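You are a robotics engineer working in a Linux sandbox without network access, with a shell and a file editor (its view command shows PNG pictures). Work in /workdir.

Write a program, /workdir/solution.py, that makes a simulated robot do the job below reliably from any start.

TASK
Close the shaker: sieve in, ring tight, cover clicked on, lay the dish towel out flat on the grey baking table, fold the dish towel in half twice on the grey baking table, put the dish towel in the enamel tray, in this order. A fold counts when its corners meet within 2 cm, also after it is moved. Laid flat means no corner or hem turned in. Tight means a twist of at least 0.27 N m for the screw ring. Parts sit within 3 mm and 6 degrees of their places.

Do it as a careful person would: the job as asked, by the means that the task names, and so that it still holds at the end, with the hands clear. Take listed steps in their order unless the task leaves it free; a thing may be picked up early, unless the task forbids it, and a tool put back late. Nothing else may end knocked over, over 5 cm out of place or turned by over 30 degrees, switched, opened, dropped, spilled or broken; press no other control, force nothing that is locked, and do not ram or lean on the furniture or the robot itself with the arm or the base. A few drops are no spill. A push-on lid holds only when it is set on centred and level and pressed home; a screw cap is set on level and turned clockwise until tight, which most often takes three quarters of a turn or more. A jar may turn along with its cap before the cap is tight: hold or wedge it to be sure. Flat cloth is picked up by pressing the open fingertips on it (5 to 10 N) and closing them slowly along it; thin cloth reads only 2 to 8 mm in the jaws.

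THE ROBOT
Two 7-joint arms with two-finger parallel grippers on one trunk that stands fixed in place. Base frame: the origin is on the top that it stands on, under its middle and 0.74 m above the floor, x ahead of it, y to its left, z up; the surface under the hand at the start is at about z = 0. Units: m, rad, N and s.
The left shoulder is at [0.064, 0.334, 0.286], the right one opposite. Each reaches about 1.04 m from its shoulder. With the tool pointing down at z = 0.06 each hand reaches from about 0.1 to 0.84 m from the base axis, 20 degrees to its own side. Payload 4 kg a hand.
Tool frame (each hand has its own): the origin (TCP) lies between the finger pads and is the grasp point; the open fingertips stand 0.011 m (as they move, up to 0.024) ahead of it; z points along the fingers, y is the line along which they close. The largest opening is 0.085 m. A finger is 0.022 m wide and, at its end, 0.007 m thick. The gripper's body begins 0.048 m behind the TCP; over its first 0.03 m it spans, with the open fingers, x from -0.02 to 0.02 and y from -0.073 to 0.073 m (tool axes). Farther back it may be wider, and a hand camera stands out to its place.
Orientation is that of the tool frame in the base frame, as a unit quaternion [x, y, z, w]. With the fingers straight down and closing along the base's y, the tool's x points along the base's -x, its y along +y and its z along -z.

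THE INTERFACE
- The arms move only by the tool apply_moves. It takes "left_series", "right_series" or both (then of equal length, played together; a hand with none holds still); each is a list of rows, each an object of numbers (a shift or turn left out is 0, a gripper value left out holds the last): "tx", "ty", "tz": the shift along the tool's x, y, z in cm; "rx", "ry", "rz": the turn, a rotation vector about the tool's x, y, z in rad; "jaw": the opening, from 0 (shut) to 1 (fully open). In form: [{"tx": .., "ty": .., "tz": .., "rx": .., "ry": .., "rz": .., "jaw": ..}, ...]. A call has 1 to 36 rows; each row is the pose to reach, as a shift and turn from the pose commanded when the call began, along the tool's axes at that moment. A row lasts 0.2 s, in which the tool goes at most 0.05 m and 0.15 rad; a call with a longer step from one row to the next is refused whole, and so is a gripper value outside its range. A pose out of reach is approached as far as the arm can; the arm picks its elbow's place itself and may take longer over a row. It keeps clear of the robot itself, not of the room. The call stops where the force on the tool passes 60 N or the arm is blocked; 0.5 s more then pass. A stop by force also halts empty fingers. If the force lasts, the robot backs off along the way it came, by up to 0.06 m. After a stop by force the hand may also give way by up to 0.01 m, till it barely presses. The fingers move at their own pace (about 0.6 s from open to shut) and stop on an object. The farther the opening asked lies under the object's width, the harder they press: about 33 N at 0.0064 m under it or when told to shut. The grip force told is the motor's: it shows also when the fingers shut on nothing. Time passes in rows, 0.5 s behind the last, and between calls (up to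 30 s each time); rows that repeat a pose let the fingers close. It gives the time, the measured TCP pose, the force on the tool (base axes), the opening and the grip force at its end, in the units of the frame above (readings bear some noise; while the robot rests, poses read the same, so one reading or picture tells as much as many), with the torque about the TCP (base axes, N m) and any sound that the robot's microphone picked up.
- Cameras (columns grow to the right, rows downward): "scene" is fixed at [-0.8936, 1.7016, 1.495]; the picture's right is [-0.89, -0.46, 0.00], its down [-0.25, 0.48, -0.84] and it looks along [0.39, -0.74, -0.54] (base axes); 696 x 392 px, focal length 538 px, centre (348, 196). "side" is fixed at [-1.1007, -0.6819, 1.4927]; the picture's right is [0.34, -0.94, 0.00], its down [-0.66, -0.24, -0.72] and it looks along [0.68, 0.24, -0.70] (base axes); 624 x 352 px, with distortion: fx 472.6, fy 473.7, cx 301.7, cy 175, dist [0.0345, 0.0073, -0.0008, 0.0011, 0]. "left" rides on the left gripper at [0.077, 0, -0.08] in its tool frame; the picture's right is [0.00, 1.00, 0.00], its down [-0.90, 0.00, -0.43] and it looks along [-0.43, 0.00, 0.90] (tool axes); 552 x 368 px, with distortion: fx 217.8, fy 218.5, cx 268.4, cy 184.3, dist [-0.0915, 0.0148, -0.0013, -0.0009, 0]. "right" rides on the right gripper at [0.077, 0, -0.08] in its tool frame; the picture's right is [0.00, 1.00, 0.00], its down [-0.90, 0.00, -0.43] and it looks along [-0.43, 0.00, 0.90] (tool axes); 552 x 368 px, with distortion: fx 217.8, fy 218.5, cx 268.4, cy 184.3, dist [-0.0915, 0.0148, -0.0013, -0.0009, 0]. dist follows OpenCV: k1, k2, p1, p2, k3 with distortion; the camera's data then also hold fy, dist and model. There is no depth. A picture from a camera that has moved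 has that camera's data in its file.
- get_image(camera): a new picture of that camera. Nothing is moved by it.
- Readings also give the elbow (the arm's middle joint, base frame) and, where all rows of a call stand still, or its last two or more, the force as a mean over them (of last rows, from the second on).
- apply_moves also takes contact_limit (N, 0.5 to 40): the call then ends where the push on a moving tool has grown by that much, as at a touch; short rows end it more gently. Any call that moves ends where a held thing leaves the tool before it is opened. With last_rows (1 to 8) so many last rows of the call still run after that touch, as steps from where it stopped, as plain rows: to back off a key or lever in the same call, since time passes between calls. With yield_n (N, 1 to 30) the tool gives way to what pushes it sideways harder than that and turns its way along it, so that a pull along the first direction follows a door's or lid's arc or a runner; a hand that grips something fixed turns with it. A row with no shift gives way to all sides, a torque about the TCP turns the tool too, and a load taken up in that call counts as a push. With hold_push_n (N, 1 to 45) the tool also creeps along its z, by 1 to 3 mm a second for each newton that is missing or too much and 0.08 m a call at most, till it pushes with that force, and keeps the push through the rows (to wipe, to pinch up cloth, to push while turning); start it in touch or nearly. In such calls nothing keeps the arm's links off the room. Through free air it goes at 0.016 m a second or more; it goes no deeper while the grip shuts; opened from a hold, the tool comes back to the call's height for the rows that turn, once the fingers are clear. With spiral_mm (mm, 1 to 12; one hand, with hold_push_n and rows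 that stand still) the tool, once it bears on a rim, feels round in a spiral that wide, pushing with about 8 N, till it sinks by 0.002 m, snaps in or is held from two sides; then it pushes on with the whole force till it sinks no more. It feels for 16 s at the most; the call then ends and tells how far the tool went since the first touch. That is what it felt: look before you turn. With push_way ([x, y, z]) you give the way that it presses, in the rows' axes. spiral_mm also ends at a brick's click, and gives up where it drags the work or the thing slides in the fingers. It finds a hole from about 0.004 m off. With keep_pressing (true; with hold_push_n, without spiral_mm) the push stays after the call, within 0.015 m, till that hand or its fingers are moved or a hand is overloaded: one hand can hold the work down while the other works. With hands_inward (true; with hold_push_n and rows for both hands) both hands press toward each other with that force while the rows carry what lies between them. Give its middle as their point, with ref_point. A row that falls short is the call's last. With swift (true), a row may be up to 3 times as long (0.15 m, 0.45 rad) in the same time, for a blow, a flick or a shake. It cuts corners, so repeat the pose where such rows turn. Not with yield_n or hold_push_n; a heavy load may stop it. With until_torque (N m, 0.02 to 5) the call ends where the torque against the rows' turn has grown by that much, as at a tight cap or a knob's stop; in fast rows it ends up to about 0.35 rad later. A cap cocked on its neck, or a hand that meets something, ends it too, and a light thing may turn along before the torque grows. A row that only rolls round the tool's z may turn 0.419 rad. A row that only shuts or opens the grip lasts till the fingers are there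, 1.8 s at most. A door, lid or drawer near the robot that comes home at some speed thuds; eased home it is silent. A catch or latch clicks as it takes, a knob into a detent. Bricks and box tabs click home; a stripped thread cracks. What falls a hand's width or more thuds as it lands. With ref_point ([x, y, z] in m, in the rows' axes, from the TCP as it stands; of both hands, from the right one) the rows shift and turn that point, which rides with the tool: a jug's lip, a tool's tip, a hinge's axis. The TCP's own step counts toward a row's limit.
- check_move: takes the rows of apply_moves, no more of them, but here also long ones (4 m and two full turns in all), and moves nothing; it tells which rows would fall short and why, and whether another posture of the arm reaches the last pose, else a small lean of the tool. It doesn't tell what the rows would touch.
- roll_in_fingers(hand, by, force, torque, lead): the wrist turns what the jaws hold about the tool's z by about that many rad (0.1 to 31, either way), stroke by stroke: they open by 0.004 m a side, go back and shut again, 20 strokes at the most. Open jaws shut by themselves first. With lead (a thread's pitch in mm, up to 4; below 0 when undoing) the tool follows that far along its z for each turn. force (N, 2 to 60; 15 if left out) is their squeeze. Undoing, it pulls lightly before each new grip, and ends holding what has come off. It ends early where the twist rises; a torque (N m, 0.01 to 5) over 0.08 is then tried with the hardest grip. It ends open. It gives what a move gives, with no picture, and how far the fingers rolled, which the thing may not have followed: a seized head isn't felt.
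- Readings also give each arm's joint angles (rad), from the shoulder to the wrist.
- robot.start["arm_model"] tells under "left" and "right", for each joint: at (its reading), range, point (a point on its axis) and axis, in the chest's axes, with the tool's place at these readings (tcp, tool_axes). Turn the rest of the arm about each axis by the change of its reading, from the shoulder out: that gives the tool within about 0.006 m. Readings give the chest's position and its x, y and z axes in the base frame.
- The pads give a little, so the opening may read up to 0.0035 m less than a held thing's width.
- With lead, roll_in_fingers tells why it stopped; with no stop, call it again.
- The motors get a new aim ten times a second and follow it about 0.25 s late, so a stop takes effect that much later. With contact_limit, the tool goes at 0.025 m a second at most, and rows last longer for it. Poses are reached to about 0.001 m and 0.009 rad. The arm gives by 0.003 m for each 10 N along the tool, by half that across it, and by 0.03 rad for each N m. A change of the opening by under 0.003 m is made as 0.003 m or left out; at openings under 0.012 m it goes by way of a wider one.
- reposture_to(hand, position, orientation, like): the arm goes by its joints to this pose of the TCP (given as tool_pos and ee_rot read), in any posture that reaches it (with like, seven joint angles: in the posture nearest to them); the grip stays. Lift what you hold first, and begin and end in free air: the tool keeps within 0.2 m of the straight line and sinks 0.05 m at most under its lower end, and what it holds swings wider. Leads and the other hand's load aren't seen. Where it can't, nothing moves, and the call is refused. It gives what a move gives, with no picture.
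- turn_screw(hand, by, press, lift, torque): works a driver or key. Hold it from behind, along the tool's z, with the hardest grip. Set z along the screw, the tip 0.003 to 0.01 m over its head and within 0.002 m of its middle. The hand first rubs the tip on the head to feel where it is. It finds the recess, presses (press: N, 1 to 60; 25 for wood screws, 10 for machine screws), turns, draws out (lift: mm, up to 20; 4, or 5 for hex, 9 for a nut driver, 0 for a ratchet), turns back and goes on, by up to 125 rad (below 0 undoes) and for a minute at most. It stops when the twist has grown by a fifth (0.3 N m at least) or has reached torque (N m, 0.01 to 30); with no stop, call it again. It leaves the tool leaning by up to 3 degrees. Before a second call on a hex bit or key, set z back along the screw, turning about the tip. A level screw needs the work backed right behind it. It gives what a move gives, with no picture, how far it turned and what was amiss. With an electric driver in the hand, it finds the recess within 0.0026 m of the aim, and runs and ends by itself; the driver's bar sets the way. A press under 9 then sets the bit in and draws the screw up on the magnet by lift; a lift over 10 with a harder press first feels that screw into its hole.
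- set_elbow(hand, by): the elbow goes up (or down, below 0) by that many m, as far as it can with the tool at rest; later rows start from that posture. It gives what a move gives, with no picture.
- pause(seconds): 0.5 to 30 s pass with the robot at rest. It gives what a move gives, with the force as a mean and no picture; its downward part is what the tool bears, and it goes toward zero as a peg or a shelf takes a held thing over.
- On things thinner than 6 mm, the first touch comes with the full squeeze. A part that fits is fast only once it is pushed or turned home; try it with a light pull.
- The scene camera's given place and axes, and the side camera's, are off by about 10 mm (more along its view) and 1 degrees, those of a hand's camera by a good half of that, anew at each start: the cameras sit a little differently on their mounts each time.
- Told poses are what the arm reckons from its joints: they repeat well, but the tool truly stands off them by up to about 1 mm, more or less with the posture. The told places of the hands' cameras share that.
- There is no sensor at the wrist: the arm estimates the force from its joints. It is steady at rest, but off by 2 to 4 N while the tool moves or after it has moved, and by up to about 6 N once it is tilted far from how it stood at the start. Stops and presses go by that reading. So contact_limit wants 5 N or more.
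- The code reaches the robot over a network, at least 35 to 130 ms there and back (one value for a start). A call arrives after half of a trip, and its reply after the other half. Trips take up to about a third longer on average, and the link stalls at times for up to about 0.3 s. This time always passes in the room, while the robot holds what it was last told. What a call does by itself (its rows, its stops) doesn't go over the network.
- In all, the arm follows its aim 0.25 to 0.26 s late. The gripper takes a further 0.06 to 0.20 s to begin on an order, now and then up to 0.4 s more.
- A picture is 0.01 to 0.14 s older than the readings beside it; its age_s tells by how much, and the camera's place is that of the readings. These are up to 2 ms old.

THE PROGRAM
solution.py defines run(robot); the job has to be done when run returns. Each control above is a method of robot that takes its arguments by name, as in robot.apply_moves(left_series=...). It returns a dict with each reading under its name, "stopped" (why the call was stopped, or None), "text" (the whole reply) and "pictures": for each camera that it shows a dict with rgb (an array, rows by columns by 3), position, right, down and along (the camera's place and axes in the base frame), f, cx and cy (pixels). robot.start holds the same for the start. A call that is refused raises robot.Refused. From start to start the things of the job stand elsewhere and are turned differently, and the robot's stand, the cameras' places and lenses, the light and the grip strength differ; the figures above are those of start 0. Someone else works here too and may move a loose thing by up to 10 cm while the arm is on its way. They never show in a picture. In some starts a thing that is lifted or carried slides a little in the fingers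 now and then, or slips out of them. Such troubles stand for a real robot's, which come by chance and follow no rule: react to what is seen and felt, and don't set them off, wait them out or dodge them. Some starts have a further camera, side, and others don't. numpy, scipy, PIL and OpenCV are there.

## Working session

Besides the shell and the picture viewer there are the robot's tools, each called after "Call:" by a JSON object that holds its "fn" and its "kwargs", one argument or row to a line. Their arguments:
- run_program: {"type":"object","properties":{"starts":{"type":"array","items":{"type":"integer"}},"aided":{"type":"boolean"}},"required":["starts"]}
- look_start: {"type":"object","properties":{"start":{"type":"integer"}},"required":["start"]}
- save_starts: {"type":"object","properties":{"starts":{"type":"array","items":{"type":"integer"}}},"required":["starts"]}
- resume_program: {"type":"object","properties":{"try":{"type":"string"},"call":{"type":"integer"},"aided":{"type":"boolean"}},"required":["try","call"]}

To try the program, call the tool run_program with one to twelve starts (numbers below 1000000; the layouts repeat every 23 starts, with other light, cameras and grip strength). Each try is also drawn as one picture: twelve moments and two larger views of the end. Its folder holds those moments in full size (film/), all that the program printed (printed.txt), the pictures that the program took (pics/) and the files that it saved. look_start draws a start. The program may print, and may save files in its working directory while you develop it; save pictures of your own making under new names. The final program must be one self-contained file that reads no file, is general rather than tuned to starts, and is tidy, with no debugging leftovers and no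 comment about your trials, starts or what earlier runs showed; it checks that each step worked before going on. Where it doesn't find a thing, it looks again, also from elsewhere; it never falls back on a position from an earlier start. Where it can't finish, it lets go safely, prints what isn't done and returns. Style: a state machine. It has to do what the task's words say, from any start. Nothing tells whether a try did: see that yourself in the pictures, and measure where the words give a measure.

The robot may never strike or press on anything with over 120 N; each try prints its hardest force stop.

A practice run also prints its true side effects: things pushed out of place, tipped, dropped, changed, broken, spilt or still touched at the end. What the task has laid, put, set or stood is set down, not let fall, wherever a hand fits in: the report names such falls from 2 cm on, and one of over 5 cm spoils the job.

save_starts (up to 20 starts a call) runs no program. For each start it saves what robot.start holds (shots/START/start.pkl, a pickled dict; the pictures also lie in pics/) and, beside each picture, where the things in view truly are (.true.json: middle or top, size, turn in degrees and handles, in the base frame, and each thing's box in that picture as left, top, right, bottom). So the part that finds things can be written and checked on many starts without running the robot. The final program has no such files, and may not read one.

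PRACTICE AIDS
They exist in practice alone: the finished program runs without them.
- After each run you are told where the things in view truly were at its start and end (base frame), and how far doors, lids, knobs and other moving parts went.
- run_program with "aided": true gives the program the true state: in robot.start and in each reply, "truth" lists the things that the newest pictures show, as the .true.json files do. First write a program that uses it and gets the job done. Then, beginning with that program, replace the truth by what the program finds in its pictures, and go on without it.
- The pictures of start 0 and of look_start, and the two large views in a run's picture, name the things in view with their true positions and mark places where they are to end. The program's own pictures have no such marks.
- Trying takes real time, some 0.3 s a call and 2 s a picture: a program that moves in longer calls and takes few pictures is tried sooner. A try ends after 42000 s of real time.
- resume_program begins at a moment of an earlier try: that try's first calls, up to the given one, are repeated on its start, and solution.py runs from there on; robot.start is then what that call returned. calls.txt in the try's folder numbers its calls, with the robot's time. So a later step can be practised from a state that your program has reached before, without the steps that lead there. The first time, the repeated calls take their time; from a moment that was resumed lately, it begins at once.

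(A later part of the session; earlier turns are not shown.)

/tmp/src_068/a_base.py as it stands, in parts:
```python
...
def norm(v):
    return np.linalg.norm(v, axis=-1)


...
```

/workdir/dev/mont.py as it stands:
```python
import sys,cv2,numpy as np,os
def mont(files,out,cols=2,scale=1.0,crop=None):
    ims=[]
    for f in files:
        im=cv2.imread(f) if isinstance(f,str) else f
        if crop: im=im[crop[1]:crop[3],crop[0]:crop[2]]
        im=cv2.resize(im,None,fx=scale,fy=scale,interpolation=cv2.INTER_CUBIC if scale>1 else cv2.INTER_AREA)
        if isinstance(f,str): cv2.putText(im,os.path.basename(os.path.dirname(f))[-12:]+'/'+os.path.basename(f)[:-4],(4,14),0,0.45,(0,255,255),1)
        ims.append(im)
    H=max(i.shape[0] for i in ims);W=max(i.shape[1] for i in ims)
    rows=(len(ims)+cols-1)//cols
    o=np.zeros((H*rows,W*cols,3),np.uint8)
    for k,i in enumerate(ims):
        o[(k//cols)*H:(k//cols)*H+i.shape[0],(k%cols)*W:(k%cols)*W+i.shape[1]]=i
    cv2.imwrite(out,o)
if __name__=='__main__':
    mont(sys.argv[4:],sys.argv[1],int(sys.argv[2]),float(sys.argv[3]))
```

```bash
cd /workdir && for d in runs/060_start6 runs/064_start6 runs/068_start8 runs/068_start9 runs/075_start4; do echo "== $d"; grep -v " pic " $d/log.txt | awk '/GAPS survey/{s=$0} /w0.06[89].*w0.06[89]/{f=1;next} f&&/ apply /{print "   " substr(s,1,130); print "   " substr($0,1,150); f=0; k=7} k>0{k--; if(k<6) print "      " substr($0,1,150)}' ; done; echo; echo FIRST FOLD; for d in runs/0[5-7]*; do grep -v " pic " $d/log.txt 2>/dev/null | awk -v d=$d '/STATE first fold/{f=1} f&&/ apply /{p=$0} f&&/GAPS shut/{print d, substr(p,1,150); print "     " substr($0,1,90); f=0}'; done
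```

```text
== runs/060_start6
   GAPS survey (271 -98 4) (273 -96 1) (616 -98 3) (611 -100 21) 01:4 32:18 03:340 12:343 02:345 13:338 0.51
   42 apply t=501.1(23) l [0.4491, 0.1254, 0.0256] F[-1.2, -4.9, 9.9] w0.0041 g25 r [0.4457, -0.082, 0.0267] F[0.5, 1.8, 9.4] w0.0044 g25
      GAPS shut (307 -99 3) (308 -97 1) (584 -101 2) (579 -100 21) 01:3 32:19 03:272 12:276 02:277 13:271 0.42
      45 apply t=506.6(33) l [0.3135, 0.1766, 0.2015] F[2.2, 0.8, 1.1] w0.0041 g24 r [0.5186, 0.1969, 0.1978] F[2.3, -0.6, -2.6] w0.0037 g41
      GAPS apex (537 192 38) (531 192 37) (530 193 34) (525 235 47) 01:6 32:44 03:45 12:3 02:8 13:44 0.07
      48 apply t=510.0(24) l [0.3396, -0.0702, 0.0303] F[2.5, 1.1, 1.2] w0.0037 g41 r [0.5463, -0.0496, 0.0326] F[0.0, 0.5, 2.4] w0.0037 g41
      GAPS landed (553 91 2) (547 100 1) (547 105 5) (545 98 25) 01:10 32:21 03:25 12:6 02:15 13:24 0.24
      50 apply t=511.2(9) l [0.3381, -0.0711, 0.0351] F[1.1, -0.6, 0.2] w0.0244 g0 r [0.5447, -0.0509, 0.0337] F[1.4, -0.4, -1.3] w0.0248 g0
== runs/064_start6
   GAPS survey (278 -96 4) (280 -95 1) (623 -95 3) (615 -98 24) 01:3 32:22 03:337 12:343 02:345 13:335 0.52
   54 apply t=496.8(31) l [0.4556, 0.1269, 0.0258] F[1.5, -1.9, 10.3] w0.0041 g29 r [0.4514, -0.0805, 0.0269] F[1.5, 1.7, 8.4] w0.0044 g25
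      GAPS shut (312 -96 4) (315 -95 1) (575 -106 1) (572 -101 26) 01:4 32:25 03:260 12:260 02:263 13:258 0.4
      57 apply t=502.3(46) l [0.3135, 0.1772, 0.2005] F[0.3, -2.3, 0.1] w0.0041 g29 r [0.5187, 0.1961, 0.1985] F[1.9, -1.5, -0.5] w0.0044 g25
      GAPS apex (536 199 36) (532 206 36) (533 208 34) (525 238 52) 01:8 32:35 03:43 12:2 02:9 13:36 0.06
      60 apply t=505.6(34) l [0.3387, -0.0713, 0.0318] F[-2.6, -1.4, -0.8] w0.0041 g29 r [0.5446, -0.0496, 0.032] F[1.4, -0.7, -0.9] w0.0044 g26
      GAPS landed (550 92 2) (546 99 2) (546 106 4) (543 98 27) 01:8 32:24 03:26 12:7 02:14 13:25 0.24
      62 apply t=506.9(10) l [0.3381, -0.0706, 0.0359] F[-1.7, -0.4, 0.8] w0.0252 g0 r [0.5444, -0.0504, 0.0347] F[0.1, 0.5, -1.8] w0.0255 g0
== runs/068_start8
   GAPS survey (282 -99 9) (288 -96 8) (629 -100 1) (620 -99 13) 01:6 32:15 03:338 12:341 02:347 13:332 0.51
   298 apply t=532.6(53) l [0.462, 0.1227, 0.0263] F[-1.9, -1.5, 9.8] w0.0039 g34 r [0.4612, -0.0829, 0.0268] F[-1.8, -0.1, 10.3] w0.0120 g33
      GAPS shut (312 -92 11) (315 -89 9) (608 -95 1) (594 -95 13) 01:4 32:18 03:282 12:293 02:296 13:279 0.42
      301 apply t=535.3(29) l [0.4622, 0.1225, 0.027] F[-2.0, -1.4, -0.2] w0.0501 g0 r [0.461, -0.0827, 0.0277] F[-1.1, -1.4, 0.1] w0.0501 g0
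      302 apply t=536.5(5) l [0.4606, 0.1246, 0.0814] F[-0.3, -0.1, 0.0] w0.0501 g0 r [0.4604, -0.0839, 0.0824] F[0.2, -0.2, 0.5] w0.0501 g0
      FAILED second fold the fingers did not get the right layers
      303 apply t=537.9(4) l [0.4613, 0.1242, 0.0893] F[0.5, -0.5, 0.2] w0.0400 g0 r [0.4608, -0.0843, 0.0897] F[-0.3, -0.1, -0.6] w0.0400 g0
      STATE inspect half call 303 t 537.9
   GAPS survey (609 -95 23) (622 -90 1) (278 -87 1) (276 -76 1) 01:26 32:11 03:334 12:344 02:331 13:346 0.48
   535 apply t=925.8(47) l [0.4518, 0.1151, 0.0267] F[-4.0, -0.5, 12.2] w0.0036 g35 r [0.4506, -0.0761, 0.0272] F[-1.3, -0.2, 8.6] w0.0120 g33
      GAPS shut (582 -94 22) (599 -86 1) (302 -83 1) (300 -72 1) 01:28 32:11 03:283 12:297 02:281 13:299 0.4
      538 apply t=928.2(22) l [0.4517, 0.1151, 0.0265] F[-1.2, 0.1, -0.3] w0.0501 g0 r [0.4508, -0.076, 0.0265] F[-0.4, -0.7, 1.1] w0.0501 g0
      539 apply t=929.2(6) l [0.4506, 0.1169, 0.0815] F[0.0, 0.4, -1.8] w0.0501 g0 r [0.4496, -0.0781, 0.0832] F[-0.4, -0.7, 0.6] w0.0501 g0
      FAILED second fold the fingers did not get the right layers
      540 apply t=930.6(2) l [0.4508, 0.1166, 0.0893] F[-0.5, -2.8, -0.5] w0.0400 g0 r [0.4503, -0.0781, 0.0897] F[0.1, -0.2, -0.6] w0.0400 g0
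      STATE inspect half call 540 t 930.6
== runs/068_start9
   GAPS survey (620 -102 1) (609 -98 1) (273 -89 1) (281 -96 10) 01:11 32:13 03:339 12:336 02:347 13:328 0.52
   308 apply t=554.2(129) l [0.457, 0.1242, 0.0266] F[-3.3, -2.8, 10.6] w0.0104 g38 r [0.4529, -0.0817, 0.0271] F[-2.4, 1.4, 9.6] w0.0044 g10
      GAPS shut (588 -101 2) (589 -96 1) (300 -90 1) (322 -97 10) 01:5 32:24 03:266 12:289 02:288 13:267 0.43
      311 apply t=556.8(25) l [0.4571, 0.1234, 0.0271] F[-1.8, -1.2, -0.2] w0.0500 g0 r [0.4528, -0.0815, 0.0276] F[-1.8, 0.8, 0.5] w0.0496 g0
      312 apply t=558.0(7) l [0.4564, 0.1264, 0.0823] F[-2.4, -0.6, 0.8] w0.0500 g0 r [0.4534, -0.0831, 0.0821] F[-0.6, 0.4, -0.6] w0.0496 g0
      FAILED second fold the fingers did not get the right layers
      313 apply t=559.3(3) l [0.4562, 0.1261, 0.0901] F[-1.2, -1.2, -0.5] w0.0401 g0 r [0.4528, -0.0835, 0.0893] F[0.0, 0.1, -0.5] w0.0395 g0
      STATE inspect half call 313 t 559.3
== runs/075_start4
   GAPS survey (628 -101 2) (621 -101 1) (278 -97 1) (288 -99 6) 01:7 32:11 03:340 12:343 02:350 13:333 0.52
   79 apply t=588.0(37) l [0.4565, 0.1142, 0.0263] F[-0.8, -0.6, 9.8] w0.0099 g34 r [0.4564, -0.0829, 0.0267] F[-1.0, 0.6, 10.1] w0.0125 g33
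      GAPS shut (605 -100 2) (601 -99 1) (305 -99 1) (317 -100 6) 01:4 32:13 03:288 12:296 02:300 13:284 0.43
      82 apply t=589.0(6) l [0.4551, 0.1158, 0.036] F[-0.1, -0.5, 0.3] w0.0045 g15 r [0.4546, -0.0835, 0.0362] F[-0.2, 1.4, -1.2] w0.0120 g32
      83 apply t=594.2(52) l [0.318, 0.1775, 0.2047] F[2.3, 1.2, -0.4] w0.0035 g35 r [0.5151, 0.1955, 0.2047] F[-1.2, 0.6, 1.0] w0.0115 g31
      GAPS apex (514 226 27) (441 227 1) (436 82 1) (535 184 47) 01:77 32:149 03:51 12:145 02:165 13:113 0.14
      86 apply t=597.5(27) l [0.3426, -0.0693, 0.0316] F[2.5, 2.4, 1.1] w0.0035 g35 r [0.5415, -0.0511, 0.033] F[-2.7, 2.5, -0.4] w0.0024 g35
      GAPS landed (531 109 14) (403 180 1) (451 56 1) (537 67 1) 01:146 32:86 03:44 12:132 02:96 13:175 0.3

FIRST FOLD
runs/058_start6 73 apply t=444.6(34) l [0.6458, -0.0236, 0.0267] F[-2.3, -3.2, 10.9] w0.0022 g42 r [0.3361, -0.009, 0.0259] F[2.6, 0.1, 10.1] w0.0022 g41
     GAPS shut (301 -230 1) (323 217 1) (666 198 4) (639 -248 18) 01:447 32:447 03:338 12:343 0
runs/060_start6 25 apply t=474.2(56) l [0.6472, -0.0173, 0.0271] F[-2.5, -1.5, 9.6] w0.0022 g42 r [0.3392, -0.0083, 0.0256] F[-0.9, 0.5, 9.9] w0.0030 g10
     GAPS shut (301 -231 2) (321 218 1) (663 206 4) (641 -246 17) 01:449 32:452 03:340 12:342 0
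runs/064_start6 37 apply t=470.3(17) l [0.6365, -0.018, 0.027] F[-0.9, -2.1, 9.5] w0.0022 g41 r [0.339, -0.0081, 0.0261] F[2.3, 0.3, 9.3] w0.0022 g41
     GAPS shut (302 -229 2) (321 218 1) (665 205 4) (642 -243 18) 01:447 32:448 03:340 12:344 0
runs/068_start8 281 apply t=504.4(67) l [0.6361, 0.0021, 0.0277] F[-1.2, 1.1, 10.1] w0.0053 g4 r [0.3361, 0.0032, 0.0262] F[-0.7, -0.6, 10.1] w0.0025 g34
     GAPS shut (311 -221 1) (321 222 1) (659 230 1) (648 -222 11) 01:443 32:452 03:337 12:338 0
runs/068_start8 518 apply t=898.1(23) l [0.6392, -0.0124, 0.0279] F[-3.6, -1.8, 9.7] w0.0025 g34 r [0.3459, -0.006, 0.0263] F[2.1, -0.1, 8.9] w0.0025 g34
     GAPS shut (658 -234 9) (661 204 20) (327 219 4) (319 -225 1) 01:438 32:444 03:339 12:334 0
runs/068_start9 291 apply t=522.9(31) l [0.645, -0.0136, 0.0273] F[-3.8, 1.9, 8.2] w0.0025 g41 r [0.3493, -0.0011, 0.0263] F[-1.0, 2.9, 8.9] w0.0025 g41
     GAPS shut (657 -237 1) (664 215 2) (330 226 4) (319 -223 7) 01:452 32:449 03:338 12:334 02
runs/068_start9 463 apply t=839.1(51) l [0.6501, -0.0092, 0.0276] F[-3.1, -1.4, 9.5] w0.0051 g4 r [0.3551, -0.001, 0.0272] F[1.3, 0.3, 8.2] w0.0025 g40
     GAPS shut (332 -221 14) (334 226 1) (675 218 1) (664 -228 10) 01:447 32:446 03:332 12:341 
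runs/068_start9 570 apply t=1019.1(19) l [0.6468, -0.012, 0.0273] F[-1.6, 1.7, 10.1] w0.0025 g41 r [0.3516, -0.0068, 0.0269] F[-0.1, 0.0, 9.7] w0.0021 g40
     GAPS shut (323 -229 15) (333 220 1) (674 213 1) (654 -235 5) 01:449 32:448 03:331 12:341 0
runs/075_start4 62 apply t=560.8(45) l [0.6628, -0.0002, 0.0271] F[-2.0, 1.6, 10.7] w0.0067 g5 r [0.3644, -0.0019, 0.0265] F[-2.7, -1.7, 9.8] w0.0029 g31
     GAPS shut (696 -220 1) (683 229 11) (341 228 1) (357 -225 4) 01:449 32:453 03:339 12:342 0
```

```bash
cd /workdir && cat src/a_base.py
```

```text
"""Close a shaker, then lay out, fold and put away a dish towel, with two arms and their hand cameras."""
import collections
import contextlib
import itertools
import math
import os, pickle, time  # DEV

import cv2
import numpy as np
from scipy.interpolate import CubicHermiteSpline
from scipy.ndimage import gaussian_filter1d, minimum_filter1d
from scipy.optimize import least_squares
from scipy.spatial.transform import Rotation as Rot

PI = math.pi
X, Y, Z = np.eye(3)
HANDS = ('left', 'right')
SIDE = {'left': 1, 'right': -1}
OTHER = {'left': 'right', 'right': 'left'}
SHOULDER = {h: np.array([0.06, 0.33 * SIDE[h], 0.286]) for h in HANDS}
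OPEN = 0.085                    # widest opening of the jaws
LOOK_DOWN = 0.44                # pitch of a hand whose camera looks straight down
WALL_X, WALL_Y = 0.73, -0.925
CUPBOARD_X, CUPBOARD_Z = 0.405, 0.745
_log = []  # DEV
def say(*a):  # DEV
    if not _log: _log.append(open('log.txt', 'a', buffering=1))  # DEV
    print(*[np.round(x, 4).tolist() if isinstance(x, (np.ndarray, float)) else x for x in a], file=_log[0])  # DEV


class Failed(Exception):
    """A step did not work out; the state machine decides what follows."""


class Parted(Failed):
    """A move ended because something that the fingers touched has left them."""


# ---------------------------------------------------------------- geometry

def vec(*values):
    return np.array(values, float)


def norm(v):
    return np.linalg.norm(v, axis=-1)


def unit(v):
    return np.asarray(v, float) / np.maximum(norm(v), 1e-12)[..., None]


def turned(rotvec):
    return Rot.from_rotvec(rotvec).as_matrix()


def at_height(p, z):
    return vec(p[0], p[1], z)


def heading(v):
    return math.atan2(v[1], v[0])


def wrapped(angle, period=2 * PI):
    return (angle + period / 2) % period - period / 2


def down(yaw, pitch=0.0):
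    """Fingers down. At yaw pi the camera is on the +x side; pitch leans the fingers toward the camera."""
    return turned(Z * yaw) @ np.diag([-1.0, 1.0, -1.0]) @ turned(Y * pitch)


def inward(hand, pitch, swing=0.0):
    """Fingers leaning toward the other arm with the camera beneath; swing points them toward +x."""
    return down(PI + SIDE[hand] * (PI / 2 + swing), -pitch)


def tip_ahead(width):
    """How far the fingertips stand ahead of the TCP at an opening."""
    return 0.011 + 0.013 * (1 - (width / OPEN) ** 2)


def to(position=None, axes=None, width=None):
    """One hand's part of a key pose; what is left out stays as it is."""
    return None if position is None else np.array(position, float), axes, width


def hand_spheres(position, axes, width):
    """Centres and radii of spheres that stand for the fingers, the gripper, its camera and the wrist."""
    tip, half = tip_ahead(width), width / 2
    finger = [(half + 0.0035, tip - 0.003, 0.003), (half + 0.005, tip - 0.016, 0.005),
              (half + 0.009, tip - 0.034, 0.008), (0.6 * half + 0.036, -0.06, 0.013)]
    balls = [(x * max(0.004, 0.011 - r), y * s, z, r) for y, z, r in finger for x in (-1, 1) for s in (-1, 1)]
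    balls += [(0, 0, -0.075, 0.03), (0, 0, -0.11, 0.042), (0, 0, -0.2, 0.05), (0, 0, -0.31, 0.055),
              (0.077, 0, -0.085, 0.025), (0.06, 0, -0.17, 0.04)]
    balls = np.array(balls)
    return position + balls[:, :3] @ axes.T, balls[:, 3]


def room_clearance(position, axes):
    """Distance of a hand's body from the table, the walls and the cupboard."""
    centres, radii = hand_spheres(position, axes, 0.04)
    x, y, z = centres[-10:].T
    cupboard = np.hypot(np.maximum(CUPBOARD_X - x, 0), np.maximum(CUPBOARD_Z - z, 0))
    return (np.min([cupboard, WALL_X - x, y - WALL_Y, z], axis=0) - radii[-10:]).min()


# ---------------------------------------------------------------- motion

class Chain:
    """Kinematics of one arm, used to choose plain elbow-up postures."""

    def __init__(self, start, hand):
        model, chest = start['arm_model'][hand], np.array(start['chest position'])
        self.at, self.range = np.array(model['at']), np.array(model['range'])
        self.points, self.axes = np.array(model['point']) + chest, unit(model['axis'])
        self.tcp = np.array(model['tcp']) + chest
        self.tool = Rot.from_matrix(np.array(model['tool_axes']).T).as_matrix()

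    def forward(self, joints):
        axes, shift = np.eye(3), np.zeros(3)
        for point, step in zip(self.points, turned(self.axes * (joints - self.at)[:, None])):
            shift, axes = shift + axes @ (point - step @ point), axes @ step
        return axes @ self.tcp + shift, axes @ self.tool

    def posture(self, position, axes):
        def misfit(joints):
            p, r = self.forward(joints)
            return np.r_[(p - position) * 10, Rot.from_matrix(r.T @ axes).as_rotvec() * 3,
                         joints * [0, 0.002, 0.02, 0, 0.004, 0, 0.002]]

        low, high = self.range[:, 0] + 0.05, self.range[:, 1] - 0.05
        low[5] = 0.05
        base = heading(position - self.points[0]) * self.axes[0][2]
        seeds = [np.clip([base, 0.5, 0, 1.6, 0, 1.0, roll], low + 0.01, high - 0.01) for roll in (0, 2, -2)]
        return min((least_squares(misfit, q, bounds=(low, high)) for q in seeds), key=lambda fit: fit.cost).x


class Arms:
    """Moves both hands through key poses given in the base frame, and keeps the newest readings."""

    def __init__(self, robot):
        self.robot, self.reading = robot, robot.start
        self.calls, self.truth = 0, robot.start.get('truth')  # DEV
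        if 'arm_model' not in robot.start: robot.start['arm_model'] = pickle.load(open('/workdir/shots/0/start.pkl', 'rb'))['arm_model']; robot.start.setdefault('chest position', [0, 0, 0.2858])  # DEV
        self.chain = {h: Chain(robot.start, h) for h in HANDS}

    def place(self, hand):
        return np.array(self.reading[hand + '_tool_pos'])

    def axes(self, hand):
        return Rot.from_quat(self.reading[hand + '_ee_rot']).as_matrix()

    def width(self, hand):
        return self.reading[hand + '_gripper_width']

    def force(self, hand):
        return np.array(self.reading[hand + '_force'])

    def call(self, control, **arguments):
        t0 = time.time(); self.calls += 1  # DEV
        try:
            reply = getattr(self.robot, control)(**arguments)
        except self.robot.Refused as refusal:
            say(self.calls, control, 'REFUSED', refusal)  # DEV
            raise Failed(f'{control} was refused: {refusal}') from None
        if 'left_tool_pos' in reply:
            self.reading = reply
            say(self.calls, control[:5], 't=%.1f(%d)' % (reply['time'], time.time() - t0), *['%s %s F%s w%.4f g%d' % (h[0], np.round(self.place(h), 4).tolist(), reply[h + '_force'], self.width(h), reply[h + '_gripper_force']) for h in HANDS if h + '_series' in arguments or arguments.get('hand') == h])  # DEV
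            [say('    |', l[:200]) for l in reply['text'].split('\n') if not l.startswith(('time:', 'left_', 'right_', 'chest', 'left joints', 'right joints', 'stops so'))]  # DEV
        if control == 'check_move' and 'short' in reply['text']: say(self.calls, 'check', reply['text'][:150])  # DEV
        if reply.get('truth'): self.truth = reply['truth']  # DEV
        return reply

    def series(self, hand, poses):
        """Rows for apply_moves that lead through these poses."""
        origin, frame = self.place(hand), self.axes(hand)
        rows = []
        for position, axes, width in poses:
            change = np.r_[frame.T @ (position - origin) * 100, Rot.from_matrix(frame.T @ axes).as_rotvec()]
            rows.append(dict(zip(('tx', 'ty', 'tz', 'rx', 'ry', 'rz'), change.tolist())))
            if width is not None:
                rows[-1]['jaw'] = float(np.clip(width / OPEN, 0, 1))
        return rows

    def path(self, keys, step, soft):
        """One pose per row and hand. Corners are rounded over `soft` rows, else the ends are eased."""
        hands = [h for h in HANDS if any(h in key for key in keys)]
        now = {h: (self.place(h), self.axes(h)) for h in hands}
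        poses = {h: [] for h in hands}
        for index, key in enumerate(keys):
            legs, count = {}, key.get('rows', 1)
            for h in hands:
                (p, r), (q, s, width) = now[h], key.get(h, to())
                now[h] = q, s = p if q is None else q, r if s is None else s
                legs[h] = p, r, q - p, Rot.from_matrix(r.T @ s).as_rotvec(), width
                count = max(count, math.ceil(max(norm(q - p) / step, norm(legs[h][3]) / 0.135)))
            shares = [1.0] * count
            if not soft and count >= 3 and index == len(keys) - 1:
                shares[-1:] = [0.7, 0.3]
            if not soft and count >= 3 and index == 0:
                shares[:1] = [0.3, 0.7]
            for u in np.cumsum(shares) / sum(shares):
                for h, (p, r, shift, turn, width) in legs.items():
                    poses[h].append((p + shift * u, r @ turned(turn * u), width))
        for h in hands if soft else ():
            padded = [(self.place(h), self.axes(h), None)] * (soft - 1) + poses[h] + poses[h][-1:] * (soft - 1)
            windows = [padded[i:i + soft] for i in range(len(padded) - soft + 1)]
            poses[h] = [(np.mean([p for p, _, _ in w], axis=0),
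                         Rot.from_matrix([r for _, r, _ in w]).mean().as_matrix(), w[0][2]) for w in windows]
        return poses

    def go(self, *keys, step=0.046, soft=0, **options):
        """Move through key poses, each a dict of hand: to(...), with 'rows' for its least duration."""
        poses = self.path(keys, step, soft)
        for h, rows in poses.items():
            least = min(0.008, room_clearance(self.place(h), self.axes(h)) - 0.002)
            if min(room_clearance(p, r) for p, r, _ in rows) < least:
                raise Failed(f'the {h} hand would come too near the furniture')
        count = len(next(iter(poses.values())))
        size = math.ceil(count / math.ceil(count / 36))
        for first in range(0, count, size):
            rows = {h + '_series': self.series(h, poses[h][first:first + size]) for h in poses}
            reply = self.call('apply_moves', **rows, **options)
            if 'out of reach' in reply['text']:
                raise Failed('a pose was out of reach')
            if reply['stopped'] and 'as was asked' not in reply['text']:
                raise (Parted if 'left the tool' in reply['text'] else Failed)(reply['stopped'])
            if reply['stopped']:
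                break
        return reply

    def move(self, hand, *keys, **options):
        return self.go(*[{hand: key} for key in keys], **options)

    def grip(self, hand, width, rows=2):
        return self.go({hand: to(width=width), 'rows': rows})

    def leave(self, key, **options):
        """Move to one key pose with fingers that are not meant to keep what they touch."""
        for _ in range(3):
            try:
                return self.go(key, **options)
            except Parted:
                pass
        return self.go(key, **options)

    def settle(self, hand, position, axes):
        """Take out what is left of the arm's following error."""
        if norm((self.place(hand) - position)[:2]) > 0.0005:
            self.go({hand: to(position, axes), 'rows': 2})

    def feel(self, hand, shift, limit=6):
        """Move slowly until the hand or its load touches something; tells whether it did."""
        return bool(self.move(hand, to(self.place(hand) + shift), step=0.004, contact_limit=limit)['stopped'])

    def reaches(self, hand, *keys):
        poses = self.path([{hand: key} for key in keys], 1.0, 0)[hand]
        if min(room_clearance(p, r) for p, r, _ in poses) < 0.008:
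            return False
        poses = poses[::-1][::math.ceil(len(poses) / 12)][::-1] if len(poses) > 36 else poses
        return 'fall short' not in self.call('check_move', **{hand + '_series': self.series(hand, poses)})['text']

    def reposture(self, hand, position, axes):
        position = np.array(position, float)
        self.call('reposture_to', hand=hand, position=position.tolist(),
                  orientation=Rot.from_matrix(axes).as_quat().tolist(),
                  like=self.chain[hand].posture(position, axes).tolist())

    def travel(self, hand, position, axes, width=None):
        """Go through free air: straight if the arm can, else by its joints."""
        if self.reaches(hand, to(position, axes, width)):
            self.move(hand, to(position, axes, width))
        else:
            self.reposture(hand, position, axes)
            if width is not None:
                self.grip(hand, width)
```

```bash
cd /workdir && cat > dev/shear.py <<'E'
import re,sys,glob,numpy as np
for f in sorted(sum([glob.glob('runs/%s*/log.txt'%a) for a in sys.argv[1:]],[])):
    g=None; way=None; last=None
    for l in open(f):
        if l.startswith('spread '): way=l.split()[1]; last=None
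        if l.startswith('GAPS survey'): g=np.array([[int(v) for v in m] for m in re.findall(r'\((-?\d+) (-?\d+) (-?\d+)\)',l)]); new=True
        if l.startswith('RECT') and g is not None and new:
            new=False
            c=np.array(eval(l[5:l.index(' sides')]),float)
            s=np.linalg.norm(np.roll(c,-1,0)-c,axis=1)
            if abs(s[0]-490)>25 or abs(s[1]-337)>25 or len(g)<4: continue
            u=(c[1]-c[0]+c[2]-c[3])/2; v=(c[2]-c[1]+c[3]-c[0])/2
            sh=u@v/np.linalg.norm(v)
            idx=[int(np.linalg.norm(g[:,:2]-p,axis=1).argmin()) for p in c]
            G=g[:,:2].astype(float); U=(G[1]-G[0]+G[2]-G[3])/2; V=(G[2]-G[1]+G[3]-G[0])/2
            print(f[5:15],'way',way,'order',idx,'shear seen %5.1f'%sh,'material %5.1f'%(sh*(1 if idx[0] in(0,2) else -1)),'true %5.1f'%(U@V/np.linalg.norm(V)),'d02',int(np.linalg.norm(G[0]-G[2])),'z',g[:,2].tolist(),'sides',s.round().astype(int).tolist(), '' if last is None else 'again'); last=1
E
python3 dev/shear.py 057 058 06 075 | head -70
```

```text
057_start3 way -1.0 order [0, 1, 2, 3] shear seen  38.7 material  38.7 true  67.3 d02 598 z [12, 1, 12, 1] sides [489, 331, 475, 307] 
057_start3 way 1.0 order [0, 1, 2, 3] shear seen  14.0 material  14.0 true  41.8 d02 599 z [9, 8, 7, 1] sides [483, 342, 484, 340] 
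057_start3 way 1.0 order [0, 1, 2, 3] shear seen  13.1 material  13.1 true  41.8 d02 599 z [9, 8, 7, 1] sides [483, 341, 482, 339] again
057_start3 way 1.0 order [0, 1, 2, 3] shear seen  14.1 material  14.1 true  41.8 d02 599 z [9, 8, 7, 1] sides [484, 340, 483, 340] again
057_start3 way 1.0 order [0, 1, 2, 3] shear seen  16.0 material  16.0 true  41.8 d02 599 z [9, 8, 7, 1] sides [485, 342, 484, 339] again
057_start3 way 1.0 order [0, 1, 2, 3] shear seen  12.9 material  12.9 true  41.8 d02 599 z [9, 8, 7, 1] sides [484, 343, 484, 338] again
057_start3 way 1.0 order [0, 1, 2, 3] shear seen  16.3 material  16.3 true  41.8 d02 599 z [9, 8, 7, 1] sides [483, 339, 483, 338] again
057_start3 way 1.0 order [0, 1, 2, 3] shear seen  14.1 material  14.1 true  41.8 d02 599 z [9, 8, 7, 1] sides [483, 342, 484, 338] again
057_start3 way 1.0 order [0, 1, 2, 3] shear seen  15.8 material  15.8 true  41.8 d02 599 z [9, 8, 7, 1] sides [484, 341, 484, 339] again
057_start3 way 1.0 order [0, 1, 2, 3] shear seen  15.5 material  15.5 true  41.8 d02 599 z [9, 8, 7, 1] sides [484, 342, 483, 340] again
057_start6 way -1.0 order [0, 1, 2, 3] shear seen  31.5 material  31.5 true  61.1 d02 602 z [1, 1, 7, 1] sides [481, 339, 485, 314] 
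057_start6 way 1.0 order [0, 1, 2, 3] shear seen  23.1 material  23.1 true  60.2 d02 596 z [1, 1, 7, 1] sides [491, 344, 482, 312] 
058_start6 way None order [0, 1, 2, 3] shear seen   0.9 material   0.9 true  45.9 d02 593 z [1, 8, 2, 1] sides [482, 345, 485, 332] 
058_start6 way None order [0, 1, 2, 3] shear seen  -2.3 material  -2.3 true  56.2 d02 598 z [1, 8, 2, 1] sides [486, 344, 486, 337] again
058_start6 way -1.0 order [3, 2, 1, 0] shear seen  -5.0 material   5.0 true  31.8 d02 595 z [1, 1, 4, 30] sides [491, 344, 485, 335] 
058_start6 way -1.0 order [3, 2, 1, 0] shear seen  -4.3 material   4.3 true  -0.3 d02 596 z [1, 1, 4, 19] sides [493, 344, 484, 337] again
060_start6 way None order [3, 2, 1, 0] shear seen  -5.3 material   5.3 true   3.2 d02 597 z [2, 1, 4, 21] sides [493, 342, 484, 336] 
060_start6 way None order [3, 2, 1, 0] shear seen  -6.7 material   6.7 true   1.9 d02 597 z [2, 1, 4, 17] sides [490, 343, 485, 336] again
060_start6 way None order [3, 2, 1, 0] shear seen  -2.8 material   2.8 true   1.9 d02 597 z [2, 1, 4, 17] sides [490, 340, 489, 342] again
061_start6 way None order [3, 2, 1, 0] shear seen  -4.8 material   4.8 true   3.2 d02 597 z [2, 1, 4, 21] sides [493, 342, 484, 335] 
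062_start6 way None order [3, 2, 1, 0] shear seen  -5.1 material   5.1 true   3.2 d02 597 z [2, 1, 4, 21] sides [493, 341, 485, 336] 
063_start6 way None order [3, 2, 1, 0] shear seen  -4.8 material   4.8 true   3.2 d02 597 z [2, 1, 4, 21] sides [493, 342, 484, 335] 
063_start6 way -1.0 order [0, 1, 2, 3] shear seen   1.4 material   1.4 true  -1.4 d02 596 z [4, 1, 14, 1] sides [488, 340, 484, 337] 
063_start6 way 1.0 order [3, 2, 1, 0] shear seen -12.0 material  12.0 true  34.1 d02 597 z [2, 1, 1, 19] sides [486, 336, 488, 337] 
063_start6 way 1.0 order [0, 1, 2, 3] shear seen   8.1 material   8.1 true  47.4 d02 586 z [17, 16, 9, 1] sides [487, 337, 487, 337] 
063_start6 way -1.0 order [3, 2, 1, 0] shear seen   9.5 material  -9.5 true  32.8 d02 581 z [7, 1, 1, 24] sides [490, 344, 483, 305] 
063_start6 way -1.0 order [0, 1, 2, 3] shear seen  11.6 material  11.6 true  30.1 d02 588 z [1, 16, 12, 1] sides [490, 341, 484, 333] 
063_start6 way -1.0 order [3, 2, 1, 0] shear seen -15.8 material  15.8 true  23.2 d02 583 z [16, 1, 1, 15] sides [491, 340, 487, 334] 
064_start6 way None order [3, 2, 1, 0] shear seen  -5.1 material   5.1 true   3.2 d02 597 z [2, 1, 4, 21] sides [493, 341, 485, 336] 
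064_start6 way None order [3, 2, 1, 0] shear seen  -5.8 material   5.8 true   2.0 d02 597 z [2, 1, 4, 17] sides [491, 342, 485, 335] again
068_start4 way 1.0 order [0, 1, 2, 3] shear seen   6.9 material   6.9 true  51.7 d02 597 z [1, 11, 1, 12] sides [486, 344, 479, 331] 
068_start4 way 1.0 order [0, 1, 2, 3] shear seen   4.9 material   4.9 true  29.8 d02 597 z [1, 22, 1, 12] sides [486, 344, 479, 331] again
068_start4 way -1.0 order [3, 2, 1, 0] shear seen -15.9 material  15.9 true  35.1 d02 593 z [14, 1, 1, 1] sides [483, 335, 483, 332] 
068_start4 way -1.0 order [3, 2, 1, 0] shear seen -12.1 material  12.1 true  33.2 d02 593 z [14, 1, 1, 1] sides [486, 337, 481, 336] again
068_start4 way 1.0 order [0, 1, 2, 3] shear seen  13.1 material  13.1 true  50.8 d02 604 z [1, 16, 1, 12] sides [486, 339, 481, 333] 
068_start4 way 1.0 order [0, 1, 2, 3] shear seen  11.6 material  11.6 true  36.0 d02 604 z [1, 20, 1, 12] sides [486, 342, 481, 334] again
068_start4 way -1.0 order [3, 2, 1, 0] shear seen -10.4 material  10.4 true  39.8 d02 595 z [11, 2, 1, 1] sides [488, 339, 480, 336] 
068_start4 way -1.0 order [3, 2, 1, 0] shear seen  -9.3 material   9.3 true  24.8 d02 595 z [11, 1, 1, 1] sides [487, 341, 481, 336] again
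068_start4 way 1.0 order [0, 1, 2, 3] shear seen   9.0 material   9.0 true  45.6 d02 601 z [1, 14, 1, 11] sides [486, 342, 483, 333] 
068_start4 way 1.0 order [0, 1, 2, 3] shear seen   8.0 material   8.0 true  30.7 d02 601 z [1, 22, 1, 11] sides [487, 342, 484, 333] again
068_start4 way -1.0 order [3, 2, 1, 0] shear seen  -9.0 material   9.0 true  35.5 d02 595 z [4, 1, 1, 1] sides [486, 338, 485, 333] 
068_start4 way -1.0 order [3, 2, 1, 0] shear seen  -7.3 material   7.3 true  24.6 d02 595 z [4, 1, 1, 1] sides [485, 338, 485, 333] again
068_start4 way 1.0 order [0, 1, 2, 3] shear seen   6.8 material   6.8 true  43.1 d02 600 z [1, 14, 1, 12] sides [487, 342, 485, 331] 
068_start4 way 1.0 order [0, 1, 2, 3] shear seen   4.9 material   4.9 true  28.1 d02 600 z [1, 23, 1, 12] sides [487, 344, 487, 333] again
068_start4 way -1.0 order [3, 2, 1, 0] shear seen  -6.1 material   6.1 true  34.6 d02 594 z [11, 1, 1, 1] sides [486, 341, 485, 336] 
068_start4 way -1.0 order [3, 2, 1, 0] shear seen  -2.7 material   2.7 true  23.4 d02 595 z [9, 1, 1, 1] sides [488, 341, 487, 334] again
068_start4 way 1.0 order [0, 1, 2, 3] shear seen   9.8 material   9.8 true  45.6 d02 599 z [1, 14, 1, 12] sides [489, 344, 483, 333] 
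068_start4 way 1.0 order [0, 1, 2, 3] shear seen   4.1 material   4.1 true  27.8 d02 599 z [1, 23, 1, 12] sides [491, 343, 486, 336] again
068_start4 way -1.0 order [3, 2, 1, 0] shear seen  -8.5 material   8.5 true  28.2 d02 588 z [18, 1, 1, 1] sides [488, 337, 483, 335] 
068_start4 way -1.0 order [3, 2, 1, 0] shear seen  -7.2 material   7.2 true  16.8 d02 588 z [18, 1, 1, 1] sides [489, 339, 483, 336] again
068_start4 way 1.0 order [0, 1, 2, 3] shear seen   7.6 material   7.6 true  49.8 d02 604 z [1, 13, 1, 12] sides [485, 342, 482, 333] 
068_start8 way 1.0 order [0, 1, 2, 3] shear seen   5.4 material   5.4 true  38.9 d02 596 z [11, 17, 1, 1] sides [468, 341, 486, 331] 
068_start8 way 1.0 order [0, 1, 2, 3] shear seen   1.6 material   1.6 true  22.6 d02 594 z [11, 20, 1, 1] sides [470, 341, 486, 329] again
068_start8 way 1.0 order [0, 1, 2, 3] shear seen   8.8 material   8.8 true  22.6 d02 594 z [11, 20, 1, 1] sides [470, 343, 486, 331] again
068_start8 way -1.0 order [3, 2, 1, 0] shear seen -10.9 material  10.9 true  23.1 d02 598 z [2, 1, 1, 11] sides [489, 339, 485, 337] 
068_start8 way -1.0 order [3, 2, 1, 0] shear seen  -9.2 material   9.2 true  13.5 d02 598 z [2, 1, 1, 11] sides [490, 340, 483, 337] again
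068_start8 way -1.0 order [3, 2, 1, 0] shear seen  -5.3 material   5.3 true  13.5 d02 598 z [2, 1, 1, 11] sides [489, 337, 486, 339] again
068_start8 way 1.0 order [0, 1, 2, 3] shear seen  20.0 material  20.0 true  46.1 d02 580 z [20, 14, 20, 1] sides [476, 340, 485, 330] 
068_start8 way 1.0 order [0, 1, 2, 3] shear seen  15.4 material  15.4 true  32.7 d02 581 z [20, 19, 20, 1] sides [479, 341, 485, 329] again
068_start8 way -1.0 order [3, 2, 1, 0] shear seen -10.1 material  10.1 true  49.2 d02 603 z [3, 3, 1, 15] sides [489, 341, 482, 333] 
068_start8 way -1.0 order [3, 2, 1, 0] shear seen  -7.5 material   7.5 true  36.4 d02 604 z [1, 1, 1, 15] sides [488, 340, 484, 332] again
068_start8 way -1.0 order [0, 1, 2, 3] shear seen  -1.6 material  -1.6 true  27.7 d02 597 z [4, 14, 7, 1] sides [487, 337, 488, 337] 
068_start8 way -1.0 order [0, 1, 2, 3] shear seen  -1.3 material  -1.3 true  29.6 d02 597 z [4, 14, 7, 1] sides [487, 337, 489, 339] again
068_start8 way -1.0 order [3, 2, 1, 0] shear seen  -2.2 material   2.2 true  33.4 d02 595 z [5, 3, 6, 17] sides [494, 335, 481, 335] 
068_start8 way -1.0 order [3, 2, 1, 0] shear seen  -1.5 material   1.5 true  25.7 d02 597 z [1, 1, 6, 17] sides [494, 336, 483, 337] again
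068_start8 way 1.0 order [0, 1, 2, 3] shear seen  -1.6 material  -1.6 true  35.3 d02 589 z [16, 15, 3, 1] sides [481, 341, 492, 333] 
068_start8 way 1.0 order [0, 1, 2, 3] shear seen  -1.5 material  -1.5 true  11.5 d02 593 z [14, 20, 4, 1] sides [486, 341, 493, 338] again
068_start8 way 1.0 order [0, 1, 2, 3] shear seen   1.0 material   1.0 true  11.5 d02 593 z [14, 20, 4, 1] sides [487, 341, 492, 349] again
068_start9 way 1.0 order [3, 2, 1, 0] shear seen -21.7 material  21.7 true  23.1 d02 593 z [11, 1, 1, 11] sides [490, 335, 476, 338] 
068_start9 way 1.0 order [3, 2, 1, 0] shear seen -21.3 material  21.3 true  23.1 d02 593 z [11, 1, 1, 11] sides [486, 331, 473, 341] again
```

```bash
cd /workdir && ls runs/075_start4/ | grep -E "p1(7[4-9]|8[0-9])" | grep png; python3 dev/mont.py /tmp/m.png 3 0.84 runs/075_start4/p177l.png runs/075_start4/p180l.png runs/075_start4/p181r.png runs/075_start4/p005l.png runs/075_start4/p008l.png runs/075_start4/p039l.png runs/075_start4/p037l.png runs/075_start4/p027l.png runs/075_start4/p017l.png; head -5 runs/075_start4/calls.txt | cut -c1-150; tail -2 runs/075_start4/calls.txt | cut -c1-150
```

```text
p174l.png
p175map.png
p175r.png
p177l.png
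p178r.png
p180l.png
p181r.png
p184l.png
p185r.png
p187l.png
p188r.png
1 3.5 s reposture_to
2 3.6 s get_image
3 14.5 s reposture_to
4 14.6 s get_image
5 14.8 s check_move
443 771.4 s get_image
444 771.6 s get_image
```

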